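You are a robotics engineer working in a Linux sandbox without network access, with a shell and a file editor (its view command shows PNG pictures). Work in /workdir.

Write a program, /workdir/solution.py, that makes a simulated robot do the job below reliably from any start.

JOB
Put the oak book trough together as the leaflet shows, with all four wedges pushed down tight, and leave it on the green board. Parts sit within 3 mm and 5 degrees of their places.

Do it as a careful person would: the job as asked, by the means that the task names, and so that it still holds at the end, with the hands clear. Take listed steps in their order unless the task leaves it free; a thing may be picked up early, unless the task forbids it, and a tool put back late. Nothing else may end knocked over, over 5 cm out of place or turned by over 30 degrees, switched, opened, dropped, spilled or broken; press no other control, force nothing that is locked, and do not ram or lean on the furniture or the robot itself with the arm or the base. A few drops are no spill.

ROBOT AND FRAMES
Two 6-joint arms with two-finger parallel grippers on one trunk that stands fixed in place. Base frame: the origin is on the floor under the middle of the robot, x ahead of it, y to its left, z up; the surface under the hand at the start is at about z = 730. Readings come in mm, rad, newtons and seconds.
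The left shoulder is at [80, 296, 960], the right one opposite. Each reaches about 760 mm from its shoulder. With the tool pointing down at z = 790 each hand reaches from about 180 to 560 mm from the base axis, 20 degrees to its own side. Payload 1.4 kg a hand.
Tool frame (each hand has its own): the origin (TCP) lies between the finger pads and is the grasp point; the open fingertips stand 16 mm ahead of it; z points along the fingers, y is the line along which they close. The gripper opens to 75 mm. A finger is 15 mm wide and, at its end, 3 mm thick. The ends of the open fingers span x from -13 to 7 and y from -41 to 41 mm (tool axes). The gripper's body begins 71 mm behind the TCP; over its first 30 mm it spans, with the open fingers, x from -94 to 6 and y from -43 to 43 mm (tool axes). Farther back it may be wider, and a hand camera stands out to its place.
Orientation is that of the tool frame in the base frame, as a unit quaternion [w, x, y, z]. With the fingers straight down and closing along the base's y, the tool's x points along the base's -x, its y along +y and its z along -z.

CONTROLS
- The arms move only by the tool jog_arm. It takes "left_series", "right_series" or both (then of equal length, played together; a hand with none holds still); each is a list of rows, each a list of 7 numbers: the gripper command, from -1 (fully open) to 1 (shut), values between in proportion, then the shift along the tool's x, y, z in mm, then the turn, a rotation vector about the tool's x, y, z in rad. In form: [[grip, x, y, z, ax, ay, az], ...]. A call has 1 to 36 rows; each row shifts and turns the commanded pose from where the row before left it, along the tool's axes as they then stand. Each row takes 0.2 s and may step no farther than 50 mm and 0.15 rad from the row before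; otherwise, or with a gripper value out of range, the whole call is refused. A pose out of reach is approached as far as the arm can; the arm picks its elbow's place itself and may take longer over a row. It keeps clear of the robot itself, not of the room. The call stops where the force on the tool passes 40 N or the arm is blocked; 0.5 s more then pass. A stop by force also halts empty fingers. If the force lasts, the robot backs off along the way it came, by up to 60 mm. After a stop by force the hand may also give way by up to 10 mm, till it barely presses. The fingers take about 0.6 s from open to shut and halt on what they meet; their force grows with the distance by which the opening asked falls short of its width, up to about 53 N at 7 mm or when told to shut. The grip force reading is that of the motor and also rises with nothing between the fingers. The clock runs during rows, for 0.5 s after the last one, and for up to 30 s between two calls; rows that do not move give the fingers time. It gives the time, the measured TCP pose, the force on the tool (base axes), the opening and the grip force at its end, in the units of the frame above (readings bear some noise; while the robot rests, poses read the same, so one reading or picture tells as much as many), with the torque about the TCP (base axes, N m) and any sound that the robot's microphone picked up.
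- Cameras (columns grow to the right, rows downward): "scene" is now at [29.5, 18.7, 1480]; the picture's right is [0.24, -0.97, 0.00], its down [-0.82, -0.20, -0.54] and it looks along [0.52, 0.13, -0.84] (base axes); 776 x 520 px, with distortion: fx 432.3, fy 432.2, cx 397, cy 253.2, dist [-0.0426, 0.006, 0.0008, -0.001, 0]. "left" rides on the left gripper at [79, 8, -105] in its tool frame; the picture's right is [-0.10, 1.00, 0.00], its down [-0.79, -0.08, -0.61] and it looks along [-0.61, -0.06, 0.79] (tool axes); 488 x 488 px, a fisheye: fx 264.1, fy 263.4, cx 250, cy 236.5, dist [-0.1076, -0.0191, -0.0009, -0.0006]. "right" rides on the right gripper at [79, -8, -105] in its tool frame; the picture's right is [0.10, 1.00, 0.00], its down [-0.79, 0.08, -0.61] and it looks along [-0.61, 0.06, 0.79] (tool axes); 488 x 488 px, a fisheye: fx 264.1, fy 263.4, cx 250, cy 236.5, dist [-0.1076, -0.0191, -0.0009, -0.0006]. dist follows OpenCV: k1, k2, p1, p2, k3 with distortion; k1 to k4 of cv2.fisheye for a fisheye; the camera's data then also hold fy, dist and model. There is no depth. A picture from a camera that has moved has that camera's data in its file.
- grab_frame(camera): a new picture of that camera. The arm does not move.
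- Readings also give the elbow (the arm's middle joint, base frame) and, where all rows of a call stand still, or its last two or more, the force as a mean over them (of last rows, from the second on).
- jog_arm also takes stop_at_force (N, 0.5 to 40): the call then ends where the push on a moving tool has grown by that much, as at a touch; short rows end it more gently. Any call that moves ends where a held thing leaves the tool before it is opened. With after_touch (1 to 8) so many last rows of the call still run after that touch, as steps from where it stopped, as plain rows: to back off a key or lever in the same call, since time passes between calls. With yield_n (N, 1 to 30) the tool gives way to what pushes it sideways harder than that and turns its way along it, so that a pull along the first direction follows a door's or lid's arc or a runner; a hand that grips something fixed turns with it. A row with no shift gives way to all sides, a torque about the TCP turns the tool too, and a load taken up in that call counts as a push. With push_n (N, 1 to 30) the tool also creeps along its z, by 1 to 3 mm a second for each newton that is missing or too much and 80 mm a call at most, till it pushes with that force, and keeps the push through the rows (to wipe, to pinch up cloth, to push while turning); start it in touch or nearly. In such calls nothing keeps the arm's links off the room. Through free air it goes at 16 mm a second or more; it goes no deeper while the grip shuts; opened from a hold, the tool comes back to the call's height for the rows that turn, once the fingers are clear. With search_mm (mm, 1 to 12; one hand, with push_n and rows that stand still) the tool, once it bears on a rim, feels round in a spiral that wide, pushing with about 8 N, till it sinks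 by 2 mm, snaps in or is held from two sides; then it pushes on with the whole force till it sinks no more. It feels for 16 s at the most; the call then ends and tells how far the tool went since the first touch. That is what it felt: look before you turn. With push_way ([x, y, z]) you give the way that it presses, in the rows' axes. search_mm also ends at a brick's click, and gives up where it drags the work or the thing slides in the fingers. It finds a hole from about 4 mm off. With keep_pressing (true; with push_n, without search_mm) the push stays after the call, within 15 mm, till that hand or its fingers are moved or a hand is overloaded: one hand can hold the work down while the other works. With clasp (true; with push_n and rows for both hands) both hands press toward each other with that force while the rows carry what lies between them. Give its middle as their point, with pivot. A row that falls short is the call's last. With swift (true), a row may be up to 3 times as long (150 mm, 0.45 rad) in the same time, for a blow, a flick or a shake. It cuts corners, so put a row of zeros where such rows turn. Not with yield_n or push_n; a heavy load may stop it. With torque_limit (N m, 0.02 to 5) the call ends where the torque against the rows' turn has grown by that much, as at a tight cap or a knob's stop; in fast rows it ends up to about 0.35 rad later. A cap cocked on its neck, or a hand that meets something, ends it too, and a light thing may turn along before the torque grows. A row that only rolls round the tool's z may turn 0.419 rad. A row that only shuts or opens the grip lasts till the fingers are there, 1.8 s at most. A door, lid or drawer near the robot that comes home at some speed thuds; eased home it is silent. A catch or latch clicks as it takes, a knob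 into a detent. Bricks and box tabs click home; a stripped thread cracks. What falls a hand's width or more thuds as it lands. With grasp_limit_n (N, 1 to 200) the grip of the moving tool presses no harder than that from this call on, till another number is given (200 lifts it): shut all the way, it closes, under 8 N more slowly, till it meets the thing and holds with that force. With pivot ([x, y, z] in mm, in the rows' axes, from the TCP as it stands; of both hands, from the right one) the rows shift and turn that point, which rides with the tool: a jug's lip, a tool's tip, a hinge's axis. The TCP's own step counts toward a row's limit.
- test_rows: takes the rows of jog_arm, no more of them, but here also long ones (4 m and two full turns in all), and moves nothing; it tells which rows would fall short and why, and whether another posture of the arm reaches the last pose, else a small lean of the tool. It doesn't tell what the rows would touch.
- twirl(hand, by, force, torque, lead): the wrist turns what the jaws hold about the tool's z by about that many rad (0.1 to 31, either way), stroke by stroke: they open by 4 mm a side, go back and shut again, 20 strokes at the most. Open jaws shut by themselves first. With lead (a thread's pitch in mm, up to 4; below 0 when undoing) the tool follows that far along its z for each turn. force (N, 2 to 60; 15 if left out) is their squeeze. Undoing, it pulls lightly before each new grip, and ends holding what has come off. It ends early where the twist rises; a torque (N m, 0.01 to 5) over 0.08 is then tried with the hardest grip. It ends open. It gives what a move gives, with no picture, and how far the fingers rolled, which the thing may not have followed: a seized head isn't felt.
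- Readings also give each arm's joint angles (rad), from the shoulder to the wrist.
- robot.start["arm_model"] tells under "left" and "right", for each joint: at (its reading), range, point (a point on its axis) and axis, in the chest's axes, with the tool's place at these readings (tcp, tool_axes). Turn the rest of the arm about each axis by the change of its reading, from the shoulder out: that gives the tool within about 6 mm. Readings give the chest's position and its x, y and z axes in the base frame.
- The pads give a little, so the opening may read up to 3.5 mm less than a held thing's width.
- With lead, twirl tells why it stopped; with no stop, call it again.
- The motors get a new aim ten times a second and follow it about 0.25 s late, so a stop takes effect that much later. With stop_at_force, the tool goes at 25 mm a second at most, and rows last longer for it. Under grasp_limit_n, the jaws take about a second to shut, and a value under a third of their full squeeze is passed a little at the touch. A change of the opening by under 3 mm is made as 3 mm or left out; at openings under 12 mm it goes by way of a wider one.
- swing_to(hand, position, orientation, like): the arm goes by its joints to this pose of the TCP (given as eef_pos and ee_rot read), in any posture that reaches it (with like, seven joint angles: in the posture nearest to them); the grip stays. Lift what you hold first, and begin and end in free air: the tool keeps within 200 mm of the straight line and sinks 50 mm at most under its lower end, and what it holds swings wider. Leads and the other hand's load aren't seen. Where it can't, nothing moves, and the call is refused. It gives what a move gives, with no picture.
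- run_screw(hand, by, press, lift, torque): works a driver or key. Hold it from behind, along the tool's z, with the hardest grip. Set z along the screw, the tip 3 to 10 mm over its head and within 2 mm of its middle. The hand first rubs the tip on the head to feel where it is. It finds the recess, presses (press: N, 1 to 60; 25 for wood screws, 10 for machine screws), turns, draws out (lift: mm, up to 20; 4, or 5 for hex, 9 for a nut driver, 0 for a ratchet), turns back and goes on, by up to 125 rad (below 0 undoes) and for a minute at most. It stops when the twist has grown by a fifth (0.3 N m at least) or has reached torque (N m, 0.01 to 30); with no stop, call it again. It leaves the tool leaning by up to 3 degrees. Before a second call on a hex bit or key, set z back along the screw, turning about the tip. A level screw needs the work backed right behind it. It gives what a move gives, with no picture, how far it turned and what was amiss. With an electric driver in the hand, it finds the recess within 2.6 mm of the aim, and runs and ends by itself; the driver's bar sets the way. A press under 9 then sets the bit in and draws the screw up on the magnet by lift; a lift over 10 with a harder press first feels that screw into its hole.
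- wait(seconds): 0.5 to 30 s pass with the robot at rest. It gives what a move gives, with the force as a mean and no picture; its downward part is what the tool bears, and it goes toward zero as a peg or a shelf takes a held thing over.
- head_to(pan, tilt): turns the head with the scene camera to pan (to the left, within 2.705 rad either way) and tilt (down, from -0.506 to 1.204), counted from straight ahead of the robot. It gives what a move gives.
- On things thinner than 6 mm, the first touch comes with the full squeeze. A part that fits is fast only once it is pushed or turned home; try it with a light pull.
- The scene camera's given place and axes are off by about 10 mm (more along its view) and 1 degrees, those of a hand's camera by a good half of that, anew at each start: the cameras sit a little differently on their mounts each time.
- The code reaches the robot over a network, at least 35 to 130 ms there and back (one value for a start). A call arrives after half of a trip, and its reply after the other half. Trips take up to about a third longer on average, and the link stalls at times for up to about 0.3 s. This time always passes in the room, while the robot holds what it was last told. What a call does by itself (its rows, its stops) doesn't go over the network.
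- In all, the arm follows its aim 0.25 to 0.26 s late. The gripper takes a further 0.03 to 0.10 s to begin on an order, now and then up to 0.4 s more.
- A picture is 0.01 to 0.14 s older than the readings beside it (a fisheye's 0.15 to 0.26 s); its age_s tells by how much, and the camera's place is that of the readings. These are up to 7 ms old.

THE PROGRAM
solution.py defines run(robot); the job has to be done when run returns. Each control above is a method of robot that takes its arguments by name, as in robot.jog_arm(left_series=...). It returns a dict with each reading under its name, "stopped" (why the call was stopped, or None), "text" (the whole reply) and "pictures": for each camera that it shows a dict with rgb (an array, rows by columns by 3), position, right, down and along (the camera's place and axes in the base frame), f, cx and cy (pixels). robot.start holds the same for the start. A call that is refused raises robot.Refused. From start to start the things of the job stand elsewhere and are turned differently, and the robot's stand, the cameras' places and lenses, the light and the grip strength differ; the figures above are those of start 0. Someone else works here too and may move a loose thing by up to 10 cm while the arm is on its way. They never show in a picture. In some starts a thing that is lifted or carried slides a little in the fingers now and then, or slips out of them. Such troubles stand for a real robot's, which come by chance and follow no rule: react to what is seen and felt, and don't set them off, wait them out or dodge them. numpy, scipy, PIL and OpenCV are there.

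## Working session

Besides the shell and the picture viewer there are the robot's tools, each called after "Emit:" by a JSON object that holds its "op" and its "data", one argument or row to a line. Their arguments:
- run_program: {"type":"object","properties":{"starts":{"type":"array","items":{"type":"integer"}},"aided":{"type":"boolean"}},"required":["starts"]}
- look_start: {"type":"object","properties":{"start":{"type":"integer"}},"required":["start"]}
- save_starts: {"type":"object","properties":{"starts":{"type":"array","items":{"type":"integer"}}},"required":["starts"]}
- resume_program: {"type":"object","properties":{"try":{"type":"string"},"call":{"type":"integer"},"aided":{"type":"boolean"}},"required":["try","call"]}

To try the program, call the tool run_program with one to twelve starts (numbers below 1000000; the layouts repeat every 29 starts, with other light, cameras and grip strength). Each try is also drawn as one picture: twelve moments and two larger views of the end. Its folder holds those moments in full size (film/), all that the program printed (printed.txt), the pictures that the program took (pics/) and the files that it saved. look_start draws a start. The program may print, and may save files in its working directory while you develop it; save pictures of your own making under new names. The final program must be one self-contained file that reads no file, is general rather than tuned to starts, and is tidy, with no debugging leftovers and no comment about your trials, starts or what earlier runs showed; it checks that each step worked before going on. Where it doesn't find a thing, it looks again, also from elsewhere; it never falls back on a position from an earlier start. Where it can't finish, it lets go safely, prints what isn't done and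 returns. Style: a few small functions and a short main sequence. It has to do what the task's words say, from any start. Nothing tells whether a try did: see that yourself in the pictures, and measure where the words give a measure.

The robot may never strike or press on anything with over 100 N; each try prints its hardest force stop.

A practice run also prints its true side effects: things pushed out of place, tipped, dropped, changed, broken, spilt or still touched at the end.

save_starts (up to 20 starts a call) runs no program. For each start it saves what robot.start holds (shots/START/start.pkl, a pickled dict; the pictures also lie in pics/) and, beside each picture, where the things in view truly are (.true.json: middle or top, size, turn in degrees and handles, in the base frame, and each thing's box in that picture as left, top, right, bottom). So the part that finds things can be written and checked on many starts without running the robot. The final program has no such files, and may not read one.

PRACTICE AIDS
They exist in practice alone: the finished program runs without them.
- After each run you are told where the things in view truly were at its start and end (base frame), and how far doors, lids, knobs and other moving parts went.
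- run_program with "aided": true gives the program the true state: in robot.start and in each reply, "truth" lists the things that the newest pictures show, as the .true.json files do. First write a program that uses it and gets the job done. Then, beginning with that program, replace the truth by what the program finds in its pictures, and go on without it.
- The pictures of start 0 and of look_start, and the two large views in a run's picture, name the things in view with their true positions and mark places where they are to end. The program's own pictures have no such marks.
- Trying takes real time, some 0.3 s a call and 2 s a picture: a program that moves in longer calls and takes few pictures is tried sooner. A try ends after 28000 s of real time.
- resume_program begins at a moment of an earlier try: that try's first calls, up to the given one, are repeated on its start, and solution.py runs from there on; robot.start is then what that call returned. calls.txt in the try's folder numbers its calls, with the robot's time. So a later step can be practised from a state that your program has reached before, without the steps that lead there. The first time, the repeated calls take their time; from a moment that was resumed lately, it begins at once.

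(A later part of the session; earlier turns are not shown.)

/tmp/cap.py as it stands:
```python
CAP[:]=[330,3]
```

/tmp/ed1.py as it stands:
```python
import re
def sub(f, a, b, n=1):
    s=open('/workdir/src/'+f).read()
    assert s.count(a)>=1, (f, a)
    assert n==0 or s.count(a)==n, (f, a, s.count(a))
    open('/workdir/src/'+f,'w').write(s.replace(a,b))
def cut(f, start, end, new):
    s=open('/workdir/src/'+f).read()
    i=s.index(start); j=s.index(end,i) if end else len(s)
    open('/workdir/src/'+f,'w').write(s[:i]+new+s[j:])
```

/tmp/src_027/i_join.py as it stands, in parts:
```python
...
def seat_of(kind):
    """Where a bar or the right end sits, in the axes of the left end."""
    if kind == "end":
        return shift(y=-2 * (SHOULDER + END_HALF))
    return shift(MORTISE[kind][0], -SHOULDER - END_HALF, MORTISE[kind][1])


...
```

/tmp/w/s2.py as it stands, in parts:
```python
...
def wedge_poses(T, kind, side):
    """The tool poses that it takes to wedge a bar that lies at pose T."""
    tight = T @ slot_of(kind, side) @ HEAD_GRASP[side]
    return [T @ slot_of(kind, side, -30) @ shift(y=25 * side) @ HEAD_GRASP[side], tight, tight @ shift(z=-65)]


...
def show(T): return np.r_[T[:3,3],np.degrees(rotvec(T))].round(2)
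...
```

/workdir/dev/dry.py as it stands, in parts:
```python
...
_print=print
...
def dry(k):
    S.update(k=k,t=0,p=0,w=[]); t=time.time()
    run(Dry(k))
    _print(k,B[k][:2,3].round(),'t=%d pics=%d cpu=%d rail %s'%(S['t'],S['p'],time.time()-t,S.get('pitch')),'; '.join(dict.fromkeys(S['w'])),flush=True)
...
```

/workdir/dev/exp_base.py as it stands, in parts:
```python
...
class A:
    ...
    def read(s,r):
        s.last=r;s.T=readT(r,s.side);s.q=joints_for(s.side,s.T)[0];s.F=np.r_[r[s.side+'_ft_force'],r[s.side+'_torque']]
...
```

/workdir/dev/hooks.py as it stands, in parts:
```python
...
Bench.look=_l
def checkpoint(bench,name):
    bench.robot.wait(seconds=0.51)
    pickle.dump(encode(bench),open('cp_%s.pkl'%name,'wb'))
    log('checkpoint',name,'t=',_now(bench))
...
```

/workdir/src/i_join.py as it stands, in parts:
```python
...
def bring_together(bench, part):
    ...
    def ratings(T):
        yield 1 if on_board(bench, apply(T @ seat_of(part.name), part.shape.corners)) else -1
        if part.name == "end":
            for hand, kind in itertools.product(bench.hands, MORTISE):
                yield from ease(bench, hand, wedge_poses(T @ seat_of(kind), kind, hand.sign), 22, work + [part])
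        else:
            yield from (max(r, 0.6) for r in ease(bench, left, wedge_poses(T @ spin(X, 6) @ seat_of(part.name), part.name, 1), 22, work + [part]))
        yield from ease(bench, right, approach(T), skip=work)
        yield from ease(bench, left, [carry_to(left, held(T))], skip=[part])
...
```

```bash
cd /workdir; python3 dev/dry.py 23 | grep -n "choose bring\|choose lay\|choose fetch\|choose draw"; cp -r src /tmp/src_new; cat > /tmp/a.py <<'EOF'
import sys; sys.argv=['x','1','2']; __name__='x'
exec(open('/workdir/dev/dry.py').read())
_c2=choose
def choose(o,r):
    x=_c2(o,r)
    if sys._getframe(1).f_code.co_name=='bring_together': _print(show(x[0]),np.round(list(r(x[0])),2))
    return x
dry(23); dry(26)
EOF
python3 /tmp/a.py
```

```text
13:   choose fetch 1.00 [-15.   0.   9.   0.   0. -12.]
43:   choose bring_together 0.60 [ 60.  80.   0.   0.   0. -20.]
79:   choose draw_wedge 0.99 [ -15. -340.    0.    0.    0.   -8.]
95:   choose lay_by 1.00 [60. 80.  0.  0.  0. 10.]
146:   choose bring_together 0.60 [  0.  80.   0.   0.   0. -20.]
181:   choose lay_by 1.00 [ 0. 80.  0.  0.  0. 20.]
232:   choose bring_together 0.03 [-90.  40.   0.   0.   0.   0.]
325:23 [526. 162.] t=834 pics=191 cpu=23 rail 40 choose bring_together 0.03
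[586. 242. 740.   0.   0. -20.] [1.   0.6  0.6  0.6  6.06 6.66 5.57 1.26 2.77 3.17 1.82 1.3  0.81 2.98 1.2 ]
[526. 242. 740.   0.   0. -20.] [1.   0.6  0.6  0.6  6.08 7.09 5.6  1.67 3.08 3.46 4.2  4.07 1.81 1.06 1.14 2.98 6.05 4.42 1.19]
[436. 202. 740.   0.   0.   0.] [ 1.    0.68  1.49  0.71 11.94  6.43 10.76  0.03  1.56  0.42 13.13 12.21 12.68  2.69  3.08  2.92  9.37  3.45  6.6   2.15  2.61  2.32 10.51  6.54 10.14  3.63  4.28  4.04
  2.65  2.39  0.46  3.02  1.2 ]
23 [526. 162.] t=834 pics=191 cpu=23 rail 40 choose choose -1.28; choose choose -1.14; choose choose -1.57; choose choose -0.72; choose choose -1.23; choose choose -1.49; choose choose -1.66; choose choose -1.92; choose choose -2.02; choose choose -0.81; choose choose -1.07; choose choose -2.11; choose choose -2.37; choose choose -0.76; choose choose -2.48; choose choose -0.40; choose choose -0.66; choose choose -1.77; choose choose -1.86; choose choose -1.85; choose choose -2.30; choose choose -1.33; choose choose -1.44; choose choose -2.57; choose choose -2.83; choose choose -0.67; choose choose -2.22; choose choose -2.74; choose choose -0.36; choose choose -0.95; choose choose -1.04; choose choose -0.22; choose choose -0.27; choose choose -2.24; choose choose -3.20; choose choose -0.49; choose choose -0.63; choose choose -0.89; choose choose -1.03; choose choose -2.26; choose choose -1.93; choose choose -2.69; choose choose -1.84; choose choose -0.65; choose choose -0.10; choose choose -0.24; choose choose 0.02; choose choose -1.97; choose choose -3.14; choose choose -0.15; choose choose 0.11; choose choose -1.43; choose choose 0.36; choose choose 0.05; choose choose 0.13; choose choose -0.25; choose choose -0.45; choose choose -0.71; choose choose -0.62; choose choose 0.03
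[538.9  237.24 740.     0.     0.    -9.  ] [1.   0.6  0.64 0.6  8.49 6.66 8.42 1.51 2.67 2.97 1.96 0.61 0.87 4.08 1.2 ]
[478.91 236.2  740.     0.     0.    -9.  ] [ 1.    0.6   0.6   0.6  12.01 11.43 11.39  0.58  1.88  2.21  3.21  4.05  4.86  0.86  0.93  2.33  4.66  3.67  1.19]
[434.97 175.42 740.     0.     0.     1.  ] [ 1.    1.24  2.05  1.23 12.43  6.44 10.77  0.57  2.03  0.89 14.03 12.74 13.51  2.59  2.96  2.84  9.3   3.52  6.6   1.85  2.53  2.01 11.82  6.57 10.94  4.02  4.02  3.82
  2.65  2.33  0.43  3.16  1.2 ]
26 [526. 117.] t=859 pics=200 cpu=22 rail 28 choose choose -0.68; choose choose -0.65; choose choose -0.98; choose choose -0.47; choose choose -0.82; choose choose -0.61; choose choose -1.05; choose choose -1.26; choose choose -1.43; choose choose -0.40; choose choose -0.18; choose choose -1.71; choose choose -1.50; choose choose -0.06; choose choose -0.15; choose choose -1.15; choose choose -1.13; choose choose 0.02; choose choose -0.13; choose choose -1.57; choose choose -1.60; choose choose -0.70; choose choose -0.72; choose choose -1.72; choose choose -2.02; choose choose 0.34; choose choose -0.29; choose choose -0.31; choose choose 0.17; choose choose 0.42; choose choose 0.27; choose choose -1.40; choose choose -1.46; choose choose -1.90; choose choose -1.04; choose choose -0.97; choose choose 0.09; choose choose 0.11; choose choose 0.47; choose choose 0.12; choose choose 0.40; choose choose 0.43
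```

```bash
cd /workdir; cat > /tmp/ed7.py <<'EOF'
exec(open('/tmp/ed1.py').read())
sub('i_join.py','wedge_poses(T @ seat_of(kind), kind, hand.sign), 22','wedge_poses(T @ seat_of(kind), kind, hand.sign)[hand is left:], 22')
EOF
python3 /tmp/ed7.py; (python3 dev/dry.py 23 > /tmp/a1.txt & python3 dev/dry.py 26 > /tmp/a2.txt; wait); tail -qn1 /tmp/a1.txt /tmp/a2.txt; echo 'CAP[:]=[1500,4]' > /tmp/cap.py; python3 dev/build.py /tmp/cap.py
```

```text
23 [526. 162.] t=834 pics=191 cpu=23 rail 40 choose bring_together 0.42
26 [526. 117.] t=855 pics=200 cpu=21 rail 28 
```

Emit:
{"op": "run_program", "data": {
  "starts": [52,54,56,57],
  "aided": true
}}

```text
start 52: the program ran to its end; ended at 1506 s after 1516 calls; force stops 0; side effects: trough rail is still touched; trough end0 is still touched; picture: runs/032_start52/film.png
truly, at the start (base frame, mm): green board top [526.0, 162.0, 740.0], turned -90.0 degrees; trough shelf middle [561.0, 163.0, 749.0], turned -90.0 degrees; trough rail middle [421.0, 162.0, 762.0], turned -90.0 degrees; trough end middle [555.0, 408.0, 808.0], turned -90.0 degrees; dark wedge middle [468.0, -173.0, 777.0], turned -90.0 degrees; dark wedge middle [508.0, -173.0, 777.0], turned -90.0 degrees; trough end middle [558.0, -82.0, 808.0], turned -90.0 degrees; dark wedge middle [548.0, -172.0, 777.0], turned -90.0 degrees; dark wedge middle [588.0, -172.0, 777.0], turned -90.0 degrees; book trough parts board middle [526.0, 162.0, 735.0], turned -90.0 degrees; turned knob middle [675.0, -512.0, 923.0], turned -90.0 degrees; split spindle middle [664.0, -435.0, 812.0], turned -90.0 degrees; spindle middle [675.0, -559.0, 826.0], turned -90.0 degrees; top rail middle [675.0, -630.0, 896.0], turned -90.0 degrees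; spindle middle [675.0, -606.0, 826.0], turned -90.0 degrees; spindle middle [675.0, -653.0, 826.0], turned -90.0 degrees
truly, at the end (base frame, mm): green board top [527.0, 162.0, 740.0], turned -90.0 degrees; trough shelf middle [462.0, 129.0, 767.0], turned -109.0 degrees; trough rail middle [494.0, 64.0, 803.0], turned -115.0 degrees; trough end middle [520.0, 232.0, 808.0], turned -109.0 degrees; dark wedge middle [506.0, 255.0, 781.0], turned -109.0 degrees; dark wedge middle [453.0, -159.0, 777.0], turned -90.0 degrees; trough end middle [558.0, -82.0, 808.0], turned -90.0 degrees; book trough parts board middle [527.0, 162.0, 735.0], turned -90.0 degrees; wedge block middle [473.0, -159.0, 755.0], turned -90.0 degrees; book trough leaflet middle [850.0, 199.0, 863.0], turned -78.0 degrees
While putting the shelf on: the shelf does not enter
While putting the shelf on: the shelf does not enter
While putting the shelf on: the shelf does not enter
cap

start 54: the program ran to its end; ended at 826 s after 667 calls; force stops 0; side effects: none; picture: runs/032_start54/film.png
truly, at the start (base frame, mm): green board top [481.0, -55.0, 740.0], turned -90.0 degrees; trough shelf middle [516.0, -55.0, 749.0], turned -90.0 degrees; trough rail middle [376.0, -56.0, 762.0], turned -90.0 degrees; trough end middle [511.0, 190.0, 808.0], turned -90.0 degrees; dark wedge middle [422.0, -391.0, 777.0], turned -90.0 degrees; dark wedge middle [462.0, -390.0, 777.0], turned -90.0 degrees; trough end middle [512.0, -300.0, 808.0], turned -90.0 degrees; dark wedge middle [502.0, -390.0, 777.0], turned -90.0 degrees; dark wedge middle [542.0, -390.0, 777.0], turned -90.0 degrees; book trough parts board middle [481.0, -55.0, 735.0], turned -90.0 degrees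; wedge block middle [482.0, -390.0, 755.0], turned -90.0 degrees; turned knob middle [625.0, -662.0, 923.0], turned -90.0 degrees; split spindle middle [614.0, -585.0, 812.0], turned -90.0 degrees; spindle middle [625.0, -710.0, 826.0], turned -90.0 degrees; top rail middle [625.0, -780.0, 896.0], turned -90.0 degrees; spindle middle [625.0, -757.0, 826.0], turned -90.0 degrees
truly, at the end (base frame, mm): green board top [481.0, -55.0, 740.0], turned -90.0 degrees; trough shelf middle [421.0, 14.0, 779.0], turned -91.0 degrees; trough rail middle [486.0, 12.0, 845.0], turned -91.0 degrees; trough end middle [445.0, 132.0, 808.0], turned -91.0 degrees; dark wedge middle [424.0, 148.0, 775.0], turned -91.0 degrees; dark wedge middle [490.0, 147.0, 840.0], turned -91.0 degrees; trough end middle [439.0, -105.0, 808.0], turned -91.0 degrees; dark wedge middle [417.0, -120.0, 776.0], turned -91.0 degrees; dark wedge middle [483.0, -122.0, 841.0], turned -91.0 degrees; wedge block middle [479.0, -390.0, 755.0], turned -90.0 degrees; split spindle middle [614.0, -585.0, 812.0], turned -90.0 degrees; turned knob middle [625.0, -662.0, 923.0], turned -90.0 degrees; split spindle middle [666.0, -585.0, 812.0], turned 10.0 degrees; spindle block middle [640.0, -585.0, 741.0], turned -90.0 degrees
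The trough is together and wedged.

start 56: the program ran to its end; ended at 752 s after 600 calls; force stops 0; side effects: none; picture: runs/032_start56/film.png
truly, at the start (base frame, mm): green board top [392.0, 64.0, 740.0], turned -90.0 degrees; trough shelf middle [427.0, 64.0, 749.0], turned -90.0 degrees; trough rail middle [287.0, 64.0, 762.0], turned -90.0 degrees; trough end middle [422.0, 309.0, 808.0], turned -90.0 degrees; dark wedge middle [333.0, -271.0, 777.0], turned -90.0 degrees; dark wedge middle [373.0, -271.0, 777.0], turned -90.0 degrees; trough end middle [422.0, -181.0, 808.0], turned -90.0 degrees; dark wedge middle [413.0, -271.0, 777.0], turned -90.0 degrees; dark wedge middle [453.0, -271.0, 777.0], turned -90.0 degrees; wedge block middle [393.0, -271.0, 755.0], turned -90.0 degrees; book trough parts board middle [392.0, 64.0, 735.0], turned -90.0 degrees; book trough leaflet middle [720.0, 77.0, 863.0], turned -83.0 degrees; split spindle middle [514.0, -535.0, 812.0], turned -90.0 degrees; split spindle middle [566.0, -535.0, 812.0], turned 10.0 degrees; spindle block middle [540.0, -535.0, 741.0], turned -90.0 degrees
truly, at the end (base frame, mm): trough shelf middle [354.0, 81.0, 779.0], turned -83.0 degrees; trough rail middle [419.0, 89.0, 845.0], turned -83.0 degrees; trough end middle [361.0, 202.0, 808.0], turned -83.0 degrees; dark wedge middle [338.0, 214.0, 774.0], turned -83.0 degrees; dark wedge middle [403.0, 222.0, 840.0], turned -83.0 degrees; trough end middle [389.0, -35.0, 808.0], turned -83.0 degrees; dark wedge middle [370.0, -53.0, 776.0], turned -83.0 degrees; dark wedge middle [435.0, -45.0, 841.0], turned -83.0 degrees; turned knob middle [525.0, -612.0, 923.0], turned -90.0 degrees; wedge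 block middle [385.0, -256.0, 755.0], turned -98.0 degrees; split spindle middle [514.0, -535.0, 812.0], turned -90.0 degrees; split spindle middle [566.0, -535.0, 812.0], turned 10.0 degrees; spindle middle [525.0, -660.0, 826.0], turned -90.0 degrees; spindle block middle [540.0, -535.0, 741.0], turned -90.0 degrees; top rail middle [525.0, -730.0, 896.0], turned -90.0 degrees; spindle middle [525.0, -707.0, 826.0], turned -90.0 degrees
The trough is together and wedged.

start 57: the program ran to its end; ended at 864 s after 696 calls; force stops 0; side effects: none; picture: runs/032_start57/film.png
truly, at the start (base frame, mm): green board top [435.0, 4.0, 740.0], turned -89.0 degrees; trough shelf middle [470.0, 4.0, 749.0], turned -89.0 degrees; trough rail middle [330.0, 3.0, 762.0], turned -89.0 degrees; trough end middle [463.0, 249.0, 808.0], turned -89.0 degrees; dark wedge middle [379.0, -332.0, 777.0], turned -89.0 degrees; dark wedge middle [419.0, -331.0, 777.0], turned -89.0 degrees; trough end middle [468.0, -241.0, 808.0], turned -89.0 degrees; dark wedge middle [459.0, -331.0, 777.0], turned -89.0 degrees; dark wedge middle [499.0, -331.0, 777.0], turned -89.0 degrees; book trough parts board middle [435.0, 4.0, 735.0], turned -89.0 degrees; wedge block middle [439.0, -331.0, 755.0], turned -89.0 degrees
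truly, at the end (base frame, mm): trough shelf middle [330.0, 44.0, 779.0], turned -90.0 degrees; trough rail middle [396.0, 44.0, 845.0], turned -90.0 degrees; trough end middle [352.0, 163.0, 808.0], turned -90.0 degrees; dark wedge middle [331.0, 178.0, 774.0], turned -90.0 degrees; dark wedge middle [397.0, 178.0, 840.0], turned -90.0 degrees; trough end middle [351.0, -75.0, 808.0], turned -90.0 degrees; dark wedge middle [330.0, -90.0, 775.0], turned -90.0 degrees; dark wedge middle [396.0, -91.0, 841.0], turned -90.0 degrees; wedge block middle [438.0, -330.0, 755.0], turned -89.0 degrees; split spindle middle [564.0, -585.0, 812.0], turned -90.0 degrees; turned knob middle [575.0, -662.0, 923.0], turned -90.0 degrees; split spindle middle [616.0, -585.0, 812.0], turned 10.0 degrees; spindle block middle [590.0, -585.0, 741.0], turned -90.0 degrees; spindle middle [575.0, -710.0, 826.0], turned -90.0 degrees
The trough is together and wedged.
```

View /workdir/runs/032_start57/film.png

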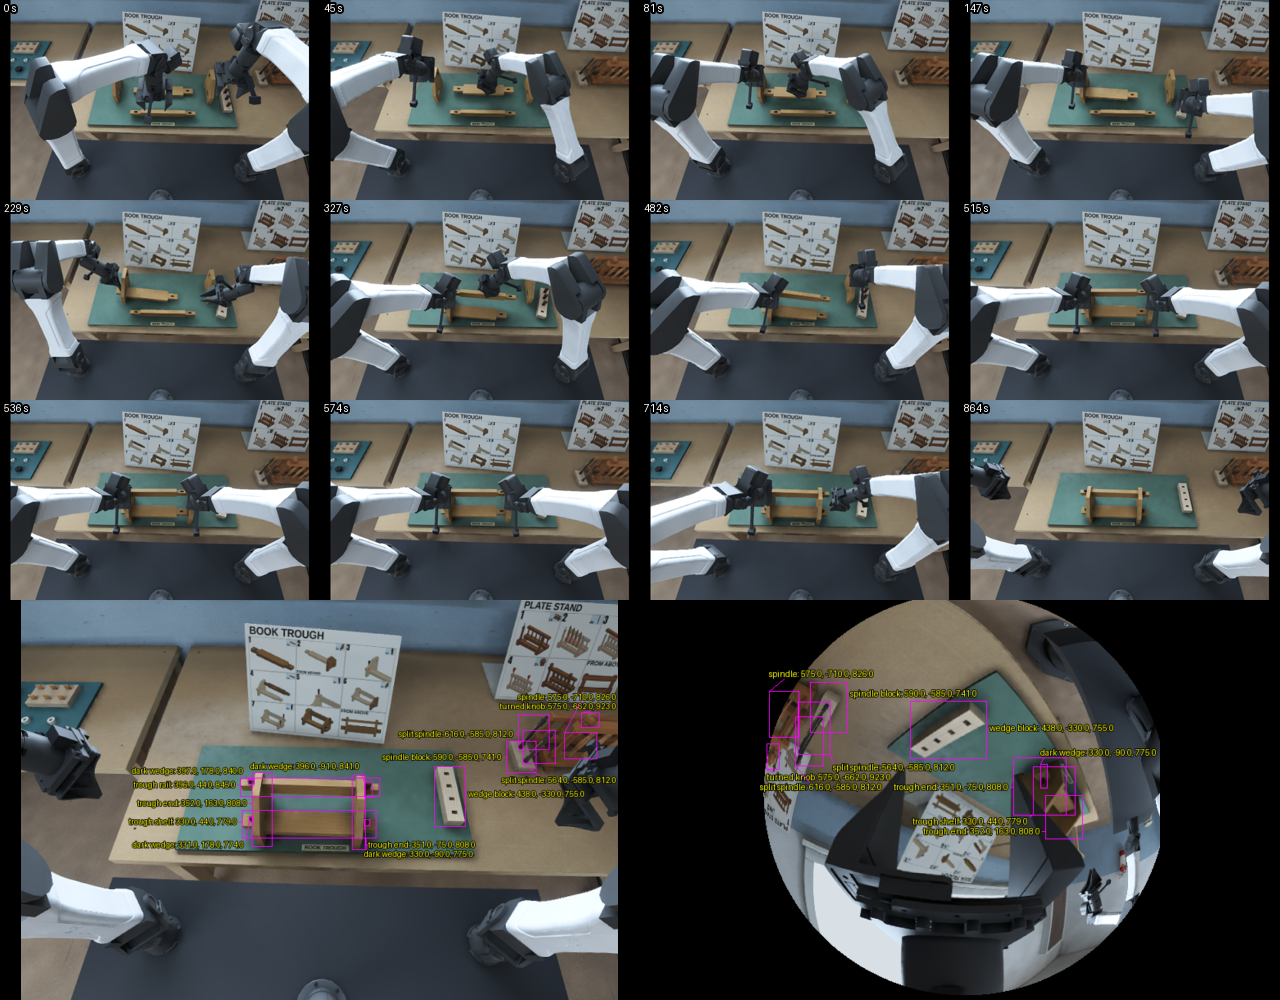

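```bash
cd /workdir; cp -r src /tmp/src_032; for s in 54 56 57 52; do echo == $s; grep -a "FED\|PRINT\|checkpoint" runs/032_start$s/log.txt | sed 's/  FED //; s/checkpoint /cp/; s/ t= /@/; s/ True/+/; s/ False/-/' | tr '\n' ' '; echo; done; grep -a -v "^       tilt" runs/032_start52/log.txt | awk '/^feed/{c++} c>=1 && c<=3' | cut -c1-175
```

```text
== 54
shelf+ cp1@106.4 wedge+ cp2@241.1 rail+ cp3@321.1 wedge+ cp4@439.6 end+ end+ cp5@594.8 wedge+ cp6@656.9 wedge- wedge+ cp7@730.7 cp8@761.2 cp9@787.5 PRINT The trough is together and wedged. 
== 56
shelf+ cp1@107.1 wedge+ cp2@234.9 rail+ cp3@327.8 wedge+ cp4@431.3 end+ end+ cp5@571.1 wedge+ cp6@633.9 wedge+ cp7@688.3 cp8@717.2 cp9@743.7 PRINT The trough is together and wedged. 
== 57
shelf+ cp1@114.0 wedge+ cp2@247.0 rail+ cp3@341.3 wedge+ cp4@446.5 end- end- end+ end+ cp5@599.5 wedge- wedge- wedge- wedge+ cp6@714.4 wedge+ cp7@770.2 cp8@799.8 cp9@826.8 PRINT The trough is together and wedged. 
== 52
shelf- shelf- shelf- shelf- shelf- shelf- PRINT While putting the shelf on: the shelf does not enter shelf- shelf- shelf- shelf- shelf- shelf- PRINT While putting the shelf on: the shelf does not enter shelf- shelf- shelf- shelf- shelf- shelf- PRINT While putting the shelf on: the shelf does not enter shelf- shelf- shelf+ cp1@1018.6 wedge- wedge+ cp2@1207.4 rail- rail- rail- rail- rail- 
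feed shelf (0, 0) (0, 164.0, 0) 
  look 19 t=119 (0.7s) 0.96 r[ 1.1 -0.4 -0.1 -0.2  0.1  0.3] l[-0.4  0.4 -0.2 -0.1 -0.2 -0. ] h[-0. -0.  0.  0.  0. -0.] s0.97/380 r0.97/91 e0.91/96 e0.96/210
    misfit -3 [  0.31 -18.71  -4.28  -0.77   0.4   -0.03]
  look 20 t=128 (0.6s) 0.97 r[-1.2  1.1  0.1 -0.  -0.2 -0.1] l[ 0.3  0.2  0.  -0.   0.1 -0.1] h[-0.  -0.   0.1  0.  -0.  -0. ] s0.98/378 r0.95/93 e0.91/76 e0.98/210
    misfit -3 [-0.18 -5.17  0.37 -0.46  0.67 -1.45]
  look 21 t=128 (0.7s) 0.96 r[-0.1  0.2 -0.1 -0.  -0.  -0. ] l[ 0.1  0.2 -0.1 -0.  -0.  -0. ] h[-0.  -0.   0.1  0.   0.   0. ] s0.97/379 r0.91/94 e0.91/74 e0.98/210
    misfit -3 [-0.23 -5.19  0.32 -0.46  0.75 -1.46]
  look 22 t=128 (0.7s) 0.97 r[-0.1 -0.1 -0.1  0.   0.  -0. ] l[ 0.  0. -0. -0. -0.  0.] h[-0.   0.   0.1  0.   0.  -0. ] s0.98/380 r0.96/92 e0.89/75 e0.97/212
    misfit -3 [-0.22 -5.32  0.17 -0.47  0.8  -1.5 ]
  look 23 t=136 (0.7s) 0.95 r[ 0.1  0.6  0.2  0.  -0.   0.1] l[ 0.1  0.1 -0.   0.1 -0.  -0.1] h[-0.  0.  0.  0. -0. -0.] s0.96/384 r0.98/103 e0.91/75 e0.98/205
    misfit -3 [-0.94 -4.65  0.97 -0.32 -0.86 -0.42]
  look 24 t=139 (0.6s) 0.95 r[ 0.3 -0.4  0.  -0.1  0.1 -0.2] l[ 0.   0.1 -0.1 -0.  -0.   0. ] h[-0.  -0.   0.1 -0.  -0.  -0. ] s0.97/383 r0.92/100 e0.92/74 e0.98/219
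    misfit -3 [ 1.02 -4.94  0.6  -0.42 -0.28 -0.9 ]
    push 2.0 moved [3.76 3.93 5.31] [ 0.67 -2.58  0.01]
  look 25 t=153 (0.7s) 0.95 r[ 0.6 -0.9 -0.1  0.   0.  -0. ] l[ 0.4  2.5 -0.  -0.1  0.1  0.4] h[-0. -0.  0.  0.  0. -0.] s0.97/381 r0.99/110 e0.87/75 e0.98/213
    misfit 0 [ 4.55 -1.19  7.77  0.88 -1.01 -1.62]
  FED shelf False
feed shelf (0, 0) (0, 164.0, 0) 
  look 26 t=157 (0.6s) 0.96 r[-0.2  0.4 -0.   0.  -0.1  0.1] l[-0.   0.   0.1  0.  -0.   0. ] h[-0. -0.  0.  0. -0. -0.] s0.98/380 r0.95/102 e0.91/76 e0.95/206
    misfit -3 [-0.45 -3.56 -0.14 -0.61 -0.68 -0.97]
  look 27 t=164 (0.6s) 0.97 r[-0.1 -0.1  0.2 -0.   0.  -0.1] l[-0.1 -0.2  0.   0.  -0.   0. ] h[-0.  0.  0.  0.  0.  0.] s0.98/382 r0.98/98 e0.91/76 e0.95/205
    misfit -3 [ 0.06 -3.39 -0.21 -0.62 -0.7  -1.16]
    push 2.0 moved [4.08 2.34 3.85] [ 0.11 -0.26 -0.  ]
  look 28 t=174 (0.6s) 0.97 r[ 0.2  0.  -0.2  0.   0.1 -0.1] l[-0.2  0.3  0.1  0.  -0.   0. ] h[-0.  0.  0.  0.  0.  0.] s0.97/380 r0.98/98 e0.92/75 e0.98/214
    misfit 0 [ 3.01 -1.41  3.73  0.09 -0.87 -2.16]
  FED shelf False
feed shelf (1.4, 0) (0, 164.0, 0) 
  look 29 t=178 (0.6s) 0.96 r[0.  0.3 0.2 0.  0.  0.2] l[ 0.3 -0.1 -0.1 -0.   0.   0.1] h[-0. -0.  0. -0.  0.  0.] s0.95/384 r0.94/98 e0.91/75 e0.96/207
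    misfit -3 [-3.15 -1.77 -1.12 -0.86 -1.23 -1.04]
  look 30 t=182 (0.6s) 0.97 r[-0.3  0.1  0.1 -0.  -0.1 -0. ] l[-0.  0.  0.  0.  0. -0.] h[-0.  -0.   0.1  0.  -0.   0. ] s0.97/382 r0.96/101 e0.91/74 e0.98/218
    misfit -3 [-0.14 -0.9  -0.15 -0.67 -1.63 -1.51]
  look 31 t=182 (0.6s) 0.97 r[-0.  -0.  -0.1 -0.   0.   0. ] l[ 0.   0.1 -0.  -0.   0.  -0. ] h[-0.  0.  0.  0.  0.  0.] s0.96/384 r0.97/102 e0.92/74 e0.97/220
    misfit -3 [-0.17 -0.96 -0.24 -0.68 -1.63 -1.43]
  look 32 t=182 (0.6s) 0.97 r[-0.  0. -0. -0.  0.  0.] l[-0. -0. -0. -0. -0.  0.] h[-0. -0.  0.  0.  0.  0.] s0.96/382 r0.97/102 e0.89/75 e0.98/211
    misfit -3 [-0.25 -0.93 -0.29 -0.66 -1.61 -1.49]
  look 33 t=191 (0.6s) 0.96 r[ 0.5 -0.2 -0.1  0.1 -0.1 -0.1] l[-0.3 -0.1  0.  -0.  -0.  -0.1] h[-0. -0.  0. -0.  0.  0.] s0.96/381 r0.95/99 e0.87/75 e0.95/214
    misfit -3 [ 0.84 -1.02 -0.47 -0.65 -0.55 -2.27]
  look 34 t=197 (0.6s) 0.97 r[-0.1 -0.1 -0.1  0.   0.1  0.1] l[ 0.   0.2  0.   0.   0.  -0. ] h[ 0.  0.  0.  0.  0. -0.] s0.97/382 r0.96/100 e0.89/74 e0.98/233
    misfit -3 [ 0.43  0.13  0.85 -0.37 -0.61 -1.96]
    push 2.0 moved [2.77 2.19 2.35] [ 0.16 -0.35  0.19]
  look 35 t=208 (0.6s) 0.96 r[ 0.1 -0.3  0.2 -0.1 -0.  -0.1] l[ 0.2  0.1 -0.3 -0.   0.  -0. ] h[ 0. -0.  0.  0. -0. -0.] s0.97/383 r0.94/109 e0.86/79 e0.96/225
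    misfit 0 [ 5.9  -1.34  2.63 -0.09 -1.52 -2.21]
  FED shelf False
```

```bash
cd /workdir; for d in runs/031_* runs/032_* runs/030_start4[0-3]; do echo $d $(ls -l --time-style=+%T -tr $d | awk 'NR==2{print $6} END{print $6}') $(grep -c grab_frame $d/calls.txt); done; grep -a -v "^       tilt" runs/032_start52/log.txt | grep -a "misfit\|push\|FED\|^feed" | awk '/^feed/{printf "\n%s %s %s | ", $2,$3,$4; next} /misfit -3/{last=$0; n++; next} /push/{printf "n=%d %s %s", n,last, $0; n=0; last=""; next} {printf "%s", $0}' | sed 's/misfit//g; s/  */ /g' | cut -c1-250; sed -n 1,45p runs/032_start52/log.txt | cut -c1-150
```

```text
runs/031_start52 00:00:00 03:28:25 15
runs/031_start53 00:00:00 03:43:14 84
runs/032_start52 00:00:00 05:29:58 597
runs/032_start54 00:00:00 04:43:24 216
runs/032_start56 00:00:00 04:40:24 209
runs/032_start57 00:00:00 04:46:00 233
runs/030_start40 00:00:00 01:56:27 328
runs/030_start41 00:00:00 01:38:27 246
runs/030_start42 00:00:00 01:17:10 138
runs/030_start43 00:00:00 01:54:18 372

shelf (0, 0) | n=6 -3 [ 1.02 -4.94 0.6 -0.42 -0.28 -0.9 ] push 2.0 moved [3.76 3.93 5.31] [ 0.67 -2.58 0.01] 0 [ 4.55 -1.19 7.77 0.88 -1.01 -1.62] FED shelf False
shelf (0, 0) | n=2 -3 [ 0.06 -3.39 -0.21 -0.62 -0.7 -1.16] push 2.0 moved [4.08 2.34 3.85] [ 0.11 -0.26 -0. ] 0 [ 3.01 -1.41 3.73 0.09 -0.87 -2.16] FED shelf False
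shelf (1.4, 0) | n=6 -3 [ 0.43 0.13 0.85 -0.37 -0.61 -1.96] push 2.0 moved [2.77 2.19 2.35] [ 0.16 -0.35 0.19] 0 [ 5.9 -1.34 2.63 -0.09 -1.52 -2.21] FED shelf False
shelf (-1.4, 0) | n=6 -3 [ 0.18 0.15 -0.15 -0.58 -1. -1.23] push 2.0 moved [5.66 0.78 1.37] [ 0.11 -0.26 -0.1 ] 0 [ 4.03 -1.45 1.76 -0.37 -0.97 -2.23] FED shelf False
shelf (0, 1.6) | n=2 -3 [ 0.45 1.55 -0.1 -0.39 -0.73 -1.71] push 2.0 moved [-1.16 0.39 0.15] [-0.09 0.23 -0.19] 0 [-0.79 -1.21 1.45 -0.35 -1.42 -1.08] FED shelf False
shelf (0, -1.6) | n=2 -3 [ 0.43 -0.19 0.01 -0.77 -0.95 -1.68] push 2.0 moved [6.46 1.56 2.59] [ 0.23 -0.52 0.09] 0 [ 5.92 -1.02 1.04 -0.33 -1.76 -2.31] FED shelf False
shelf (0, 0) | n=6 -3 [-0.21 -4.3 0.19 -0.32 -0.13 -0.53] push 2.0 moved [5.84 4.55 5.85] [ 0.37 -1.21 -0.06] 0 [ 5.39 -1.3 5.3 0.61 -1.05 -1.69] FED shelf False
shelf (0, 0) | n=2 -3 [ 0.2 -1.93 -0.35 -0.3 -0.35 -1.21] push 2.0 moved [3.36 3.28 4.48] [ 0.32 -0.19 0.26] 0 [ 5.93 -1.38 4.34 0.47 -0.65 -2. ] FED shelf False
shelf (1.4, 0) | n=2 -3 [-0.07 -1.14 0.09 -0.22 -0.35 -1.23] push 2.0 moved [1.72 1.86 2.65] [-0.27 0.09 -0.39] 0 [ 2.29 -1.25 2.88 0.3 -0.26 -1.55] FED shelf False
shelf (-1.4, 0) | n=2 -3 [ 0.13 0.01 -0.11 -0.23 -1.23 -0.47] push 2.0 moved [3.97 1.72 2.09] [ 0.21 -0.25 0.42] 0 [ 2.22 -1.15 1.91 0.13 -1.53 -1.12] FED shelf False
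shelf (0, 1.6) | n=3 -3 [ 0.07 1.82 -0.21 0.3 -0.17 -1.49] push 2.0 moved [ 4.64 -0.17 0.03] [ 0.01 -0.05 -0.1 ] 0 [ 3.96 -1.18 1.29 0.19 -0.89 -1.87] FED shelf False
shelf (0, -1.6) | n=6 -3 [-0.01 0.47 -0.18 -0.11 -1.45 -0.85] push 2.0 moved [1.98 1.75 1.51] [ 0.46 -1.12 0.02] 0 [ 0.58 0.86 -0.33 0.32 -1.68 -1.3 ]n=0 push 3.5 moved [ 0.32 -0.19 -0.55] [-0.16 -0.74 -0.14] 0 [ 0.32 1.47 -0.63 0.36 -1.69 -1.51] FED
shelf (0, 0) | n=6 -3 [-0.23 -4.68 0.17 -0.18 0.12 -1.66] push 2.0 moved [3.1 2.24 3.33] [ 0.24 -1.96 0.06] 0 [ 1.23 -1.29 4.76 0.72 -1.22 -2. ] FED shelf False
shelf (0, 0) | n=6 -3 [-0.34 -1.44 -0.48 0.04 -0.87 -2.42] push 2.0 moved [5.76 2.32 2.62] [ 0.25 -0.36 -0.01] 0 [ 4.83 -1.57 3.48 0.71 -1.98 -2.65] FED shelf False
shelf (1.4, 0) | n=6 -3 [-0.56 -0.29 0.21 0.28 -1.88 -2.13] push 2.0 moved [3.98 1.46 1.2 ] [ 0.14 -0.56 -0. ] 0 [ 5.73 -1.68 1.73 0.68 -1.6 -3.3 ] FED shelf False
shelf (-1.4, 0) | n=6 -3 [-0.06 0.7 -0.63 0.45 -0.78 -2.69] push 2.0 moved [ 4.61 0.27 -0.4 ] [ 0.12 -0.34 0.02] 0 [ 3.3 -0.73 0.82 0.75 -1.98 -3.28] FED shelf False
shelf (0, 1.6) | n=6 -3 [-0.32 3.42 -1.5 1.46 -2.36 -2.68] push 2.0 moved [ 0.62 -0.07 -0.37] [ 0.09 -0.68 0.11] 0 [ 0.31 1.08 -0.21 1.49 -2.35 -2.91]n=0 push 3.5 moved [-0.06 0.25 0.04] [ 0.37 -0.09 -0.11] 0 [ 0.29 1.39 -0.35 1.42 -2.15 -3.16] FED s
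shelf (0, -1.6) | n=6 -3 [ 0.25 2.17 0.45 1.73 -1.71 -2.77] push 2.0 moved [0.11 1.38 1.49] [ 0.21 -0.76 0.24] 0 [ 0.27 1.09 -0.05 2.01 -2.08 -2.75]n=0 push 3.5 moved [-0.67 0.64 -0.08] [ 0.35 -0.57 -0.2 ] 0 [ 0.18 1.41 -0.21 1.98 -2.02 -3. ] FED she
shelf (0, 0) | n=3 -3 [-0.21 -2.93 -0.47 1.17 -0.87 -0.19] push 2.0 moved [-1.46 1.5 0.71] [-0.07 -1.68 -0.22] 0 [-3.84 -2.13 -2.2 2.11 -1.06 -0.69] FED shelf False
shelf (0, 0) | n=6 -3 [ 0.17 2.46 -0.29 4.56 -1.04 -1.29] push 2.0 moved [-0.34 1.05 0.97] [ 0.19 -2.36 0.3 ] 0 [-0.17 2.16 0.76 5.41 -0.95 -1.42]n=0 push 3.5 moved [-0.2 0.08 -0.26] [0.1 0.37 0.36] 0 [-0.26 2.4 0.86 5.59 -0.94 -1.54] FED shelf False
shelf (1.4, 0) | n=6 -3 [-1.41 4.59 0.55 5.55 -0.78 -1.46] push 2.0 moved [-2.55 1.28 0.21] [ 0.04 -0.39 -0.06] 0 [ 0.19 2.5 0.57 5.67 -0.65 -1.44]n=0 push 3.5 moved [ 0.25 0.33 -0.02] [-0.09 -0.86 0.29] 0 [ 0.12 3.59 0.61 5.73 -0.43 -1.62] FED shelf
wedge [0. 0.] | n=3 -3 [-0.11 -0.29 0.35 0.22 -0.31 -1.79] push 2.0 moved [-4.99 -2.57 -0.97] 0 [-3.42 -2.75 -1.31 0.22 0.68 -1.9 ] FED wedge False
wedge [0. 0.] | n=2 -3 [-0.54 0.86 0.46 0.51 -0.12 -1.79] push 2.0 moved [-0.51 -0.46 -1.71] 0 [ 0.54 0.43 -1.46 0.57 -0.74 -1.9 ]n=0 push 3.5 moved [-6.68 0.21 -8.54] 0 [ -0.83 -0.21 -10.14 1.13 0.64 -3.25] FED wedge Truen=0 push 9.1 moved [-0.5 -2.
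rail (0, 0) | n=6 -3 [ 1.36 -2. -0.35 5.68 -2.05 -1.9 ] push 2.0 moved [-0.42 3.81 4.53] [-0.03 -0.28 -0.01] 0 [-0.17 -0.41 3.04 8.1 -2.74 -2.95] FED rail False
rail (0, 0) | n=6 -3 [ 0.87 -1.62 -1.75 8.46 -3.34 -3.97] push 2.0 moved [-2.37 2.95 3.92] [0.02 0.25 0. ] 0 [-0.57 -0.3 2.88 9.75 -3.4 -4.48] FED rail False
rail (1.4, 0) | n=6 -3 [ 0.99 0.16 -0.8 9.44 -4.06 -5.28] push 2.0 moved [4.87 1.08 0.8 ] [-0.21 0.75 -0.15] 0 [ 9.1 -3.24 -0.56 9.45 -4.42 -6.6 ] FED rail False
rail (-1.4, 0) | n=6 -3 [ 0.9 0.24 -1.04 9.84 -4.09 -4.82] push 2.0 moved [-1.5 3.27 4.11] [-0.11 -0.26 -0.04] 0 [-0.78 -0.09 3.55 10.74 -3.95 -5.09] FED rail False
rail (0, 1.6) | n=6 -3 [ 0.48 1.65 -0.67 10.85 -2.76 -5.89] push 2.0 moved [-0.35 1.41 1.75] [-0.07 -0.43 0.21] 0 [-0.3 1.18 1.27 10.92 -2.84 -6.04]n=0 push 3.5 moved [-1.51 0.34 -0.35] [ 0.23 -1.33 0.25] 0 [-0.22 1.55 1.11 10.91 -2.7 -5.92] FED rail
rail (0, -1.6) | 
park left hand
park right hand
search shelf
    found True 0.98 [575.82 169.7  749.     0.     0.     0.6 ]
search rail
    found True 0.99 [435.19 167.6  762.     0.     0.     0.6 ]
search end
    found True 0.94 [573.86 -76.06 740.     0.     0.     0.32]
search end
    found True 0.96 [568.25 414.9  740.     0.     0.     1.04]
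search block
    found True 0.98 [ 544.53 -166.72  740.      0.      0.      0.48]
join shelf
  choose best_grasp [   0.    -50.      9.   -104.09  104.09   37.89] -1.78 (0.0s)
  choose best_grasp [  0.     0.     9.   104.09 104.09 -37.89] 0.81 (0.0s)
  choose best_grasp [  0.     0.     9.   104.09 104.09 -37.89] 0.81 (0.0s)
take left hand shelf
  choose come_near  1.00 (0.0s)
  look 0 t=22 (0.3s) 0.98 l[ 7.4 19.3 13.1  1.9  0.7  0.7] s1.00/231 r0.97/148 e0.96/138 b0.93/14
  look 1 t=26 (0.2s) 0.99 l[ 1.8  1.8  0.1 -0.   0.   0.2] s0.99/243 r0.99/125 e0.96/148 b1.00/19
  look 2 t=29 (0.2s) 0.98 l[-0.   0.7  0.3  0.  -0.   0.1] s1.00/214 r0.99/112 e0.97/159 b0.90/21
  look 3 t=33 (0.2s) 0.97 l[ 1.4  0.4  0.1 -0.   0.2 -0.1] s0.99/163 r1.00/103 e0.96/137 b0.79/28
  choose fetch [526.94  88.13 749.     0.     0.   -23.36] 0.90 (1.4s)
put_down left hand
lift left hand 8
  look 4 t=38 (0.2s) 0.96 l[-1.3  0.4 -1.4 -0.  -0.   0. ] s1.00/160 r0.90/125 e0.93/127 b0.93/15
  look 5 t=41 (0.2s) 0.94 l[ 1.  -3.6  2.2 -0.2 -0.3 -0.4] s0.96/159 r0.96/136 e0.91/141
  look 6 t=45 (0.2s) 0.94 l[-0.8 -0.2 -1.   0.   0.1 -0. ] s0.97/160 r0.93/138 e0.94/137 b0.97/29
release left hand
  look 7 t=49 (0.2s) 0.98 l[ 1.1  1.   0.4  0.1 -0.2  0.1] s0.99/215 r0.96/164 e0.99/105 b0.93/15
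park left hand
  choose best_grasp [   0.    -25.      9.   -104.09  104.09   37.89] 0.79 (0.0s)
take right hand shelf
  choose come_near  1.00 (0.0s)
  look 8 t=61 (0.5s) 0.90 r[ 22.2 -18.9  -6.   -2.6  -0.9  -0.5] s0.96/196 r0.94/141 e0.85/229 e0.87/82
  look 9 t=64 (0.3s) 0.94 r[ 1.2 -0.6 -0.3  0.   0.1 -0.1] s0.97/259 r0.88/102 e0.97/116 e0.93/99
  look 10 t=68 (0.2s) 0.94 r[-0.4  0.   0.5 -0.1  0.1  0.2] s1.00/235 r0.97/128 e0.00/15 e0.94/104
  look 11 t=73 (0.2s) 0.94 r[ 0.  -0.7 -0.4 -0.1 -0.  -0.3] s0.91/215 r0.97/132 e0.99/100
lift right hand 25
  look 12 t=77 (0.2s) 0.89 r[-1.3  1.  -1.7  0.   0.1  0.3] s0.85/210 r0.96/131 e0.94/71
  choose best_grasp [-18.   0.  98.   0. 145.   0.] 1.00 (0.0s)
  choose best_grasp [-18.   0.  98.   0. 145.   0.] 1.00 (0.0s)
take left hand end
  choose come_near  1.00 (0.0s)
  look 13 t=82 (0.2s) 0.97 l[-5.2 -1.5 -0.4  0.   0.2 -0.1] s1.00/92 r1.00/42 e0.68/28 e0.98/154
```

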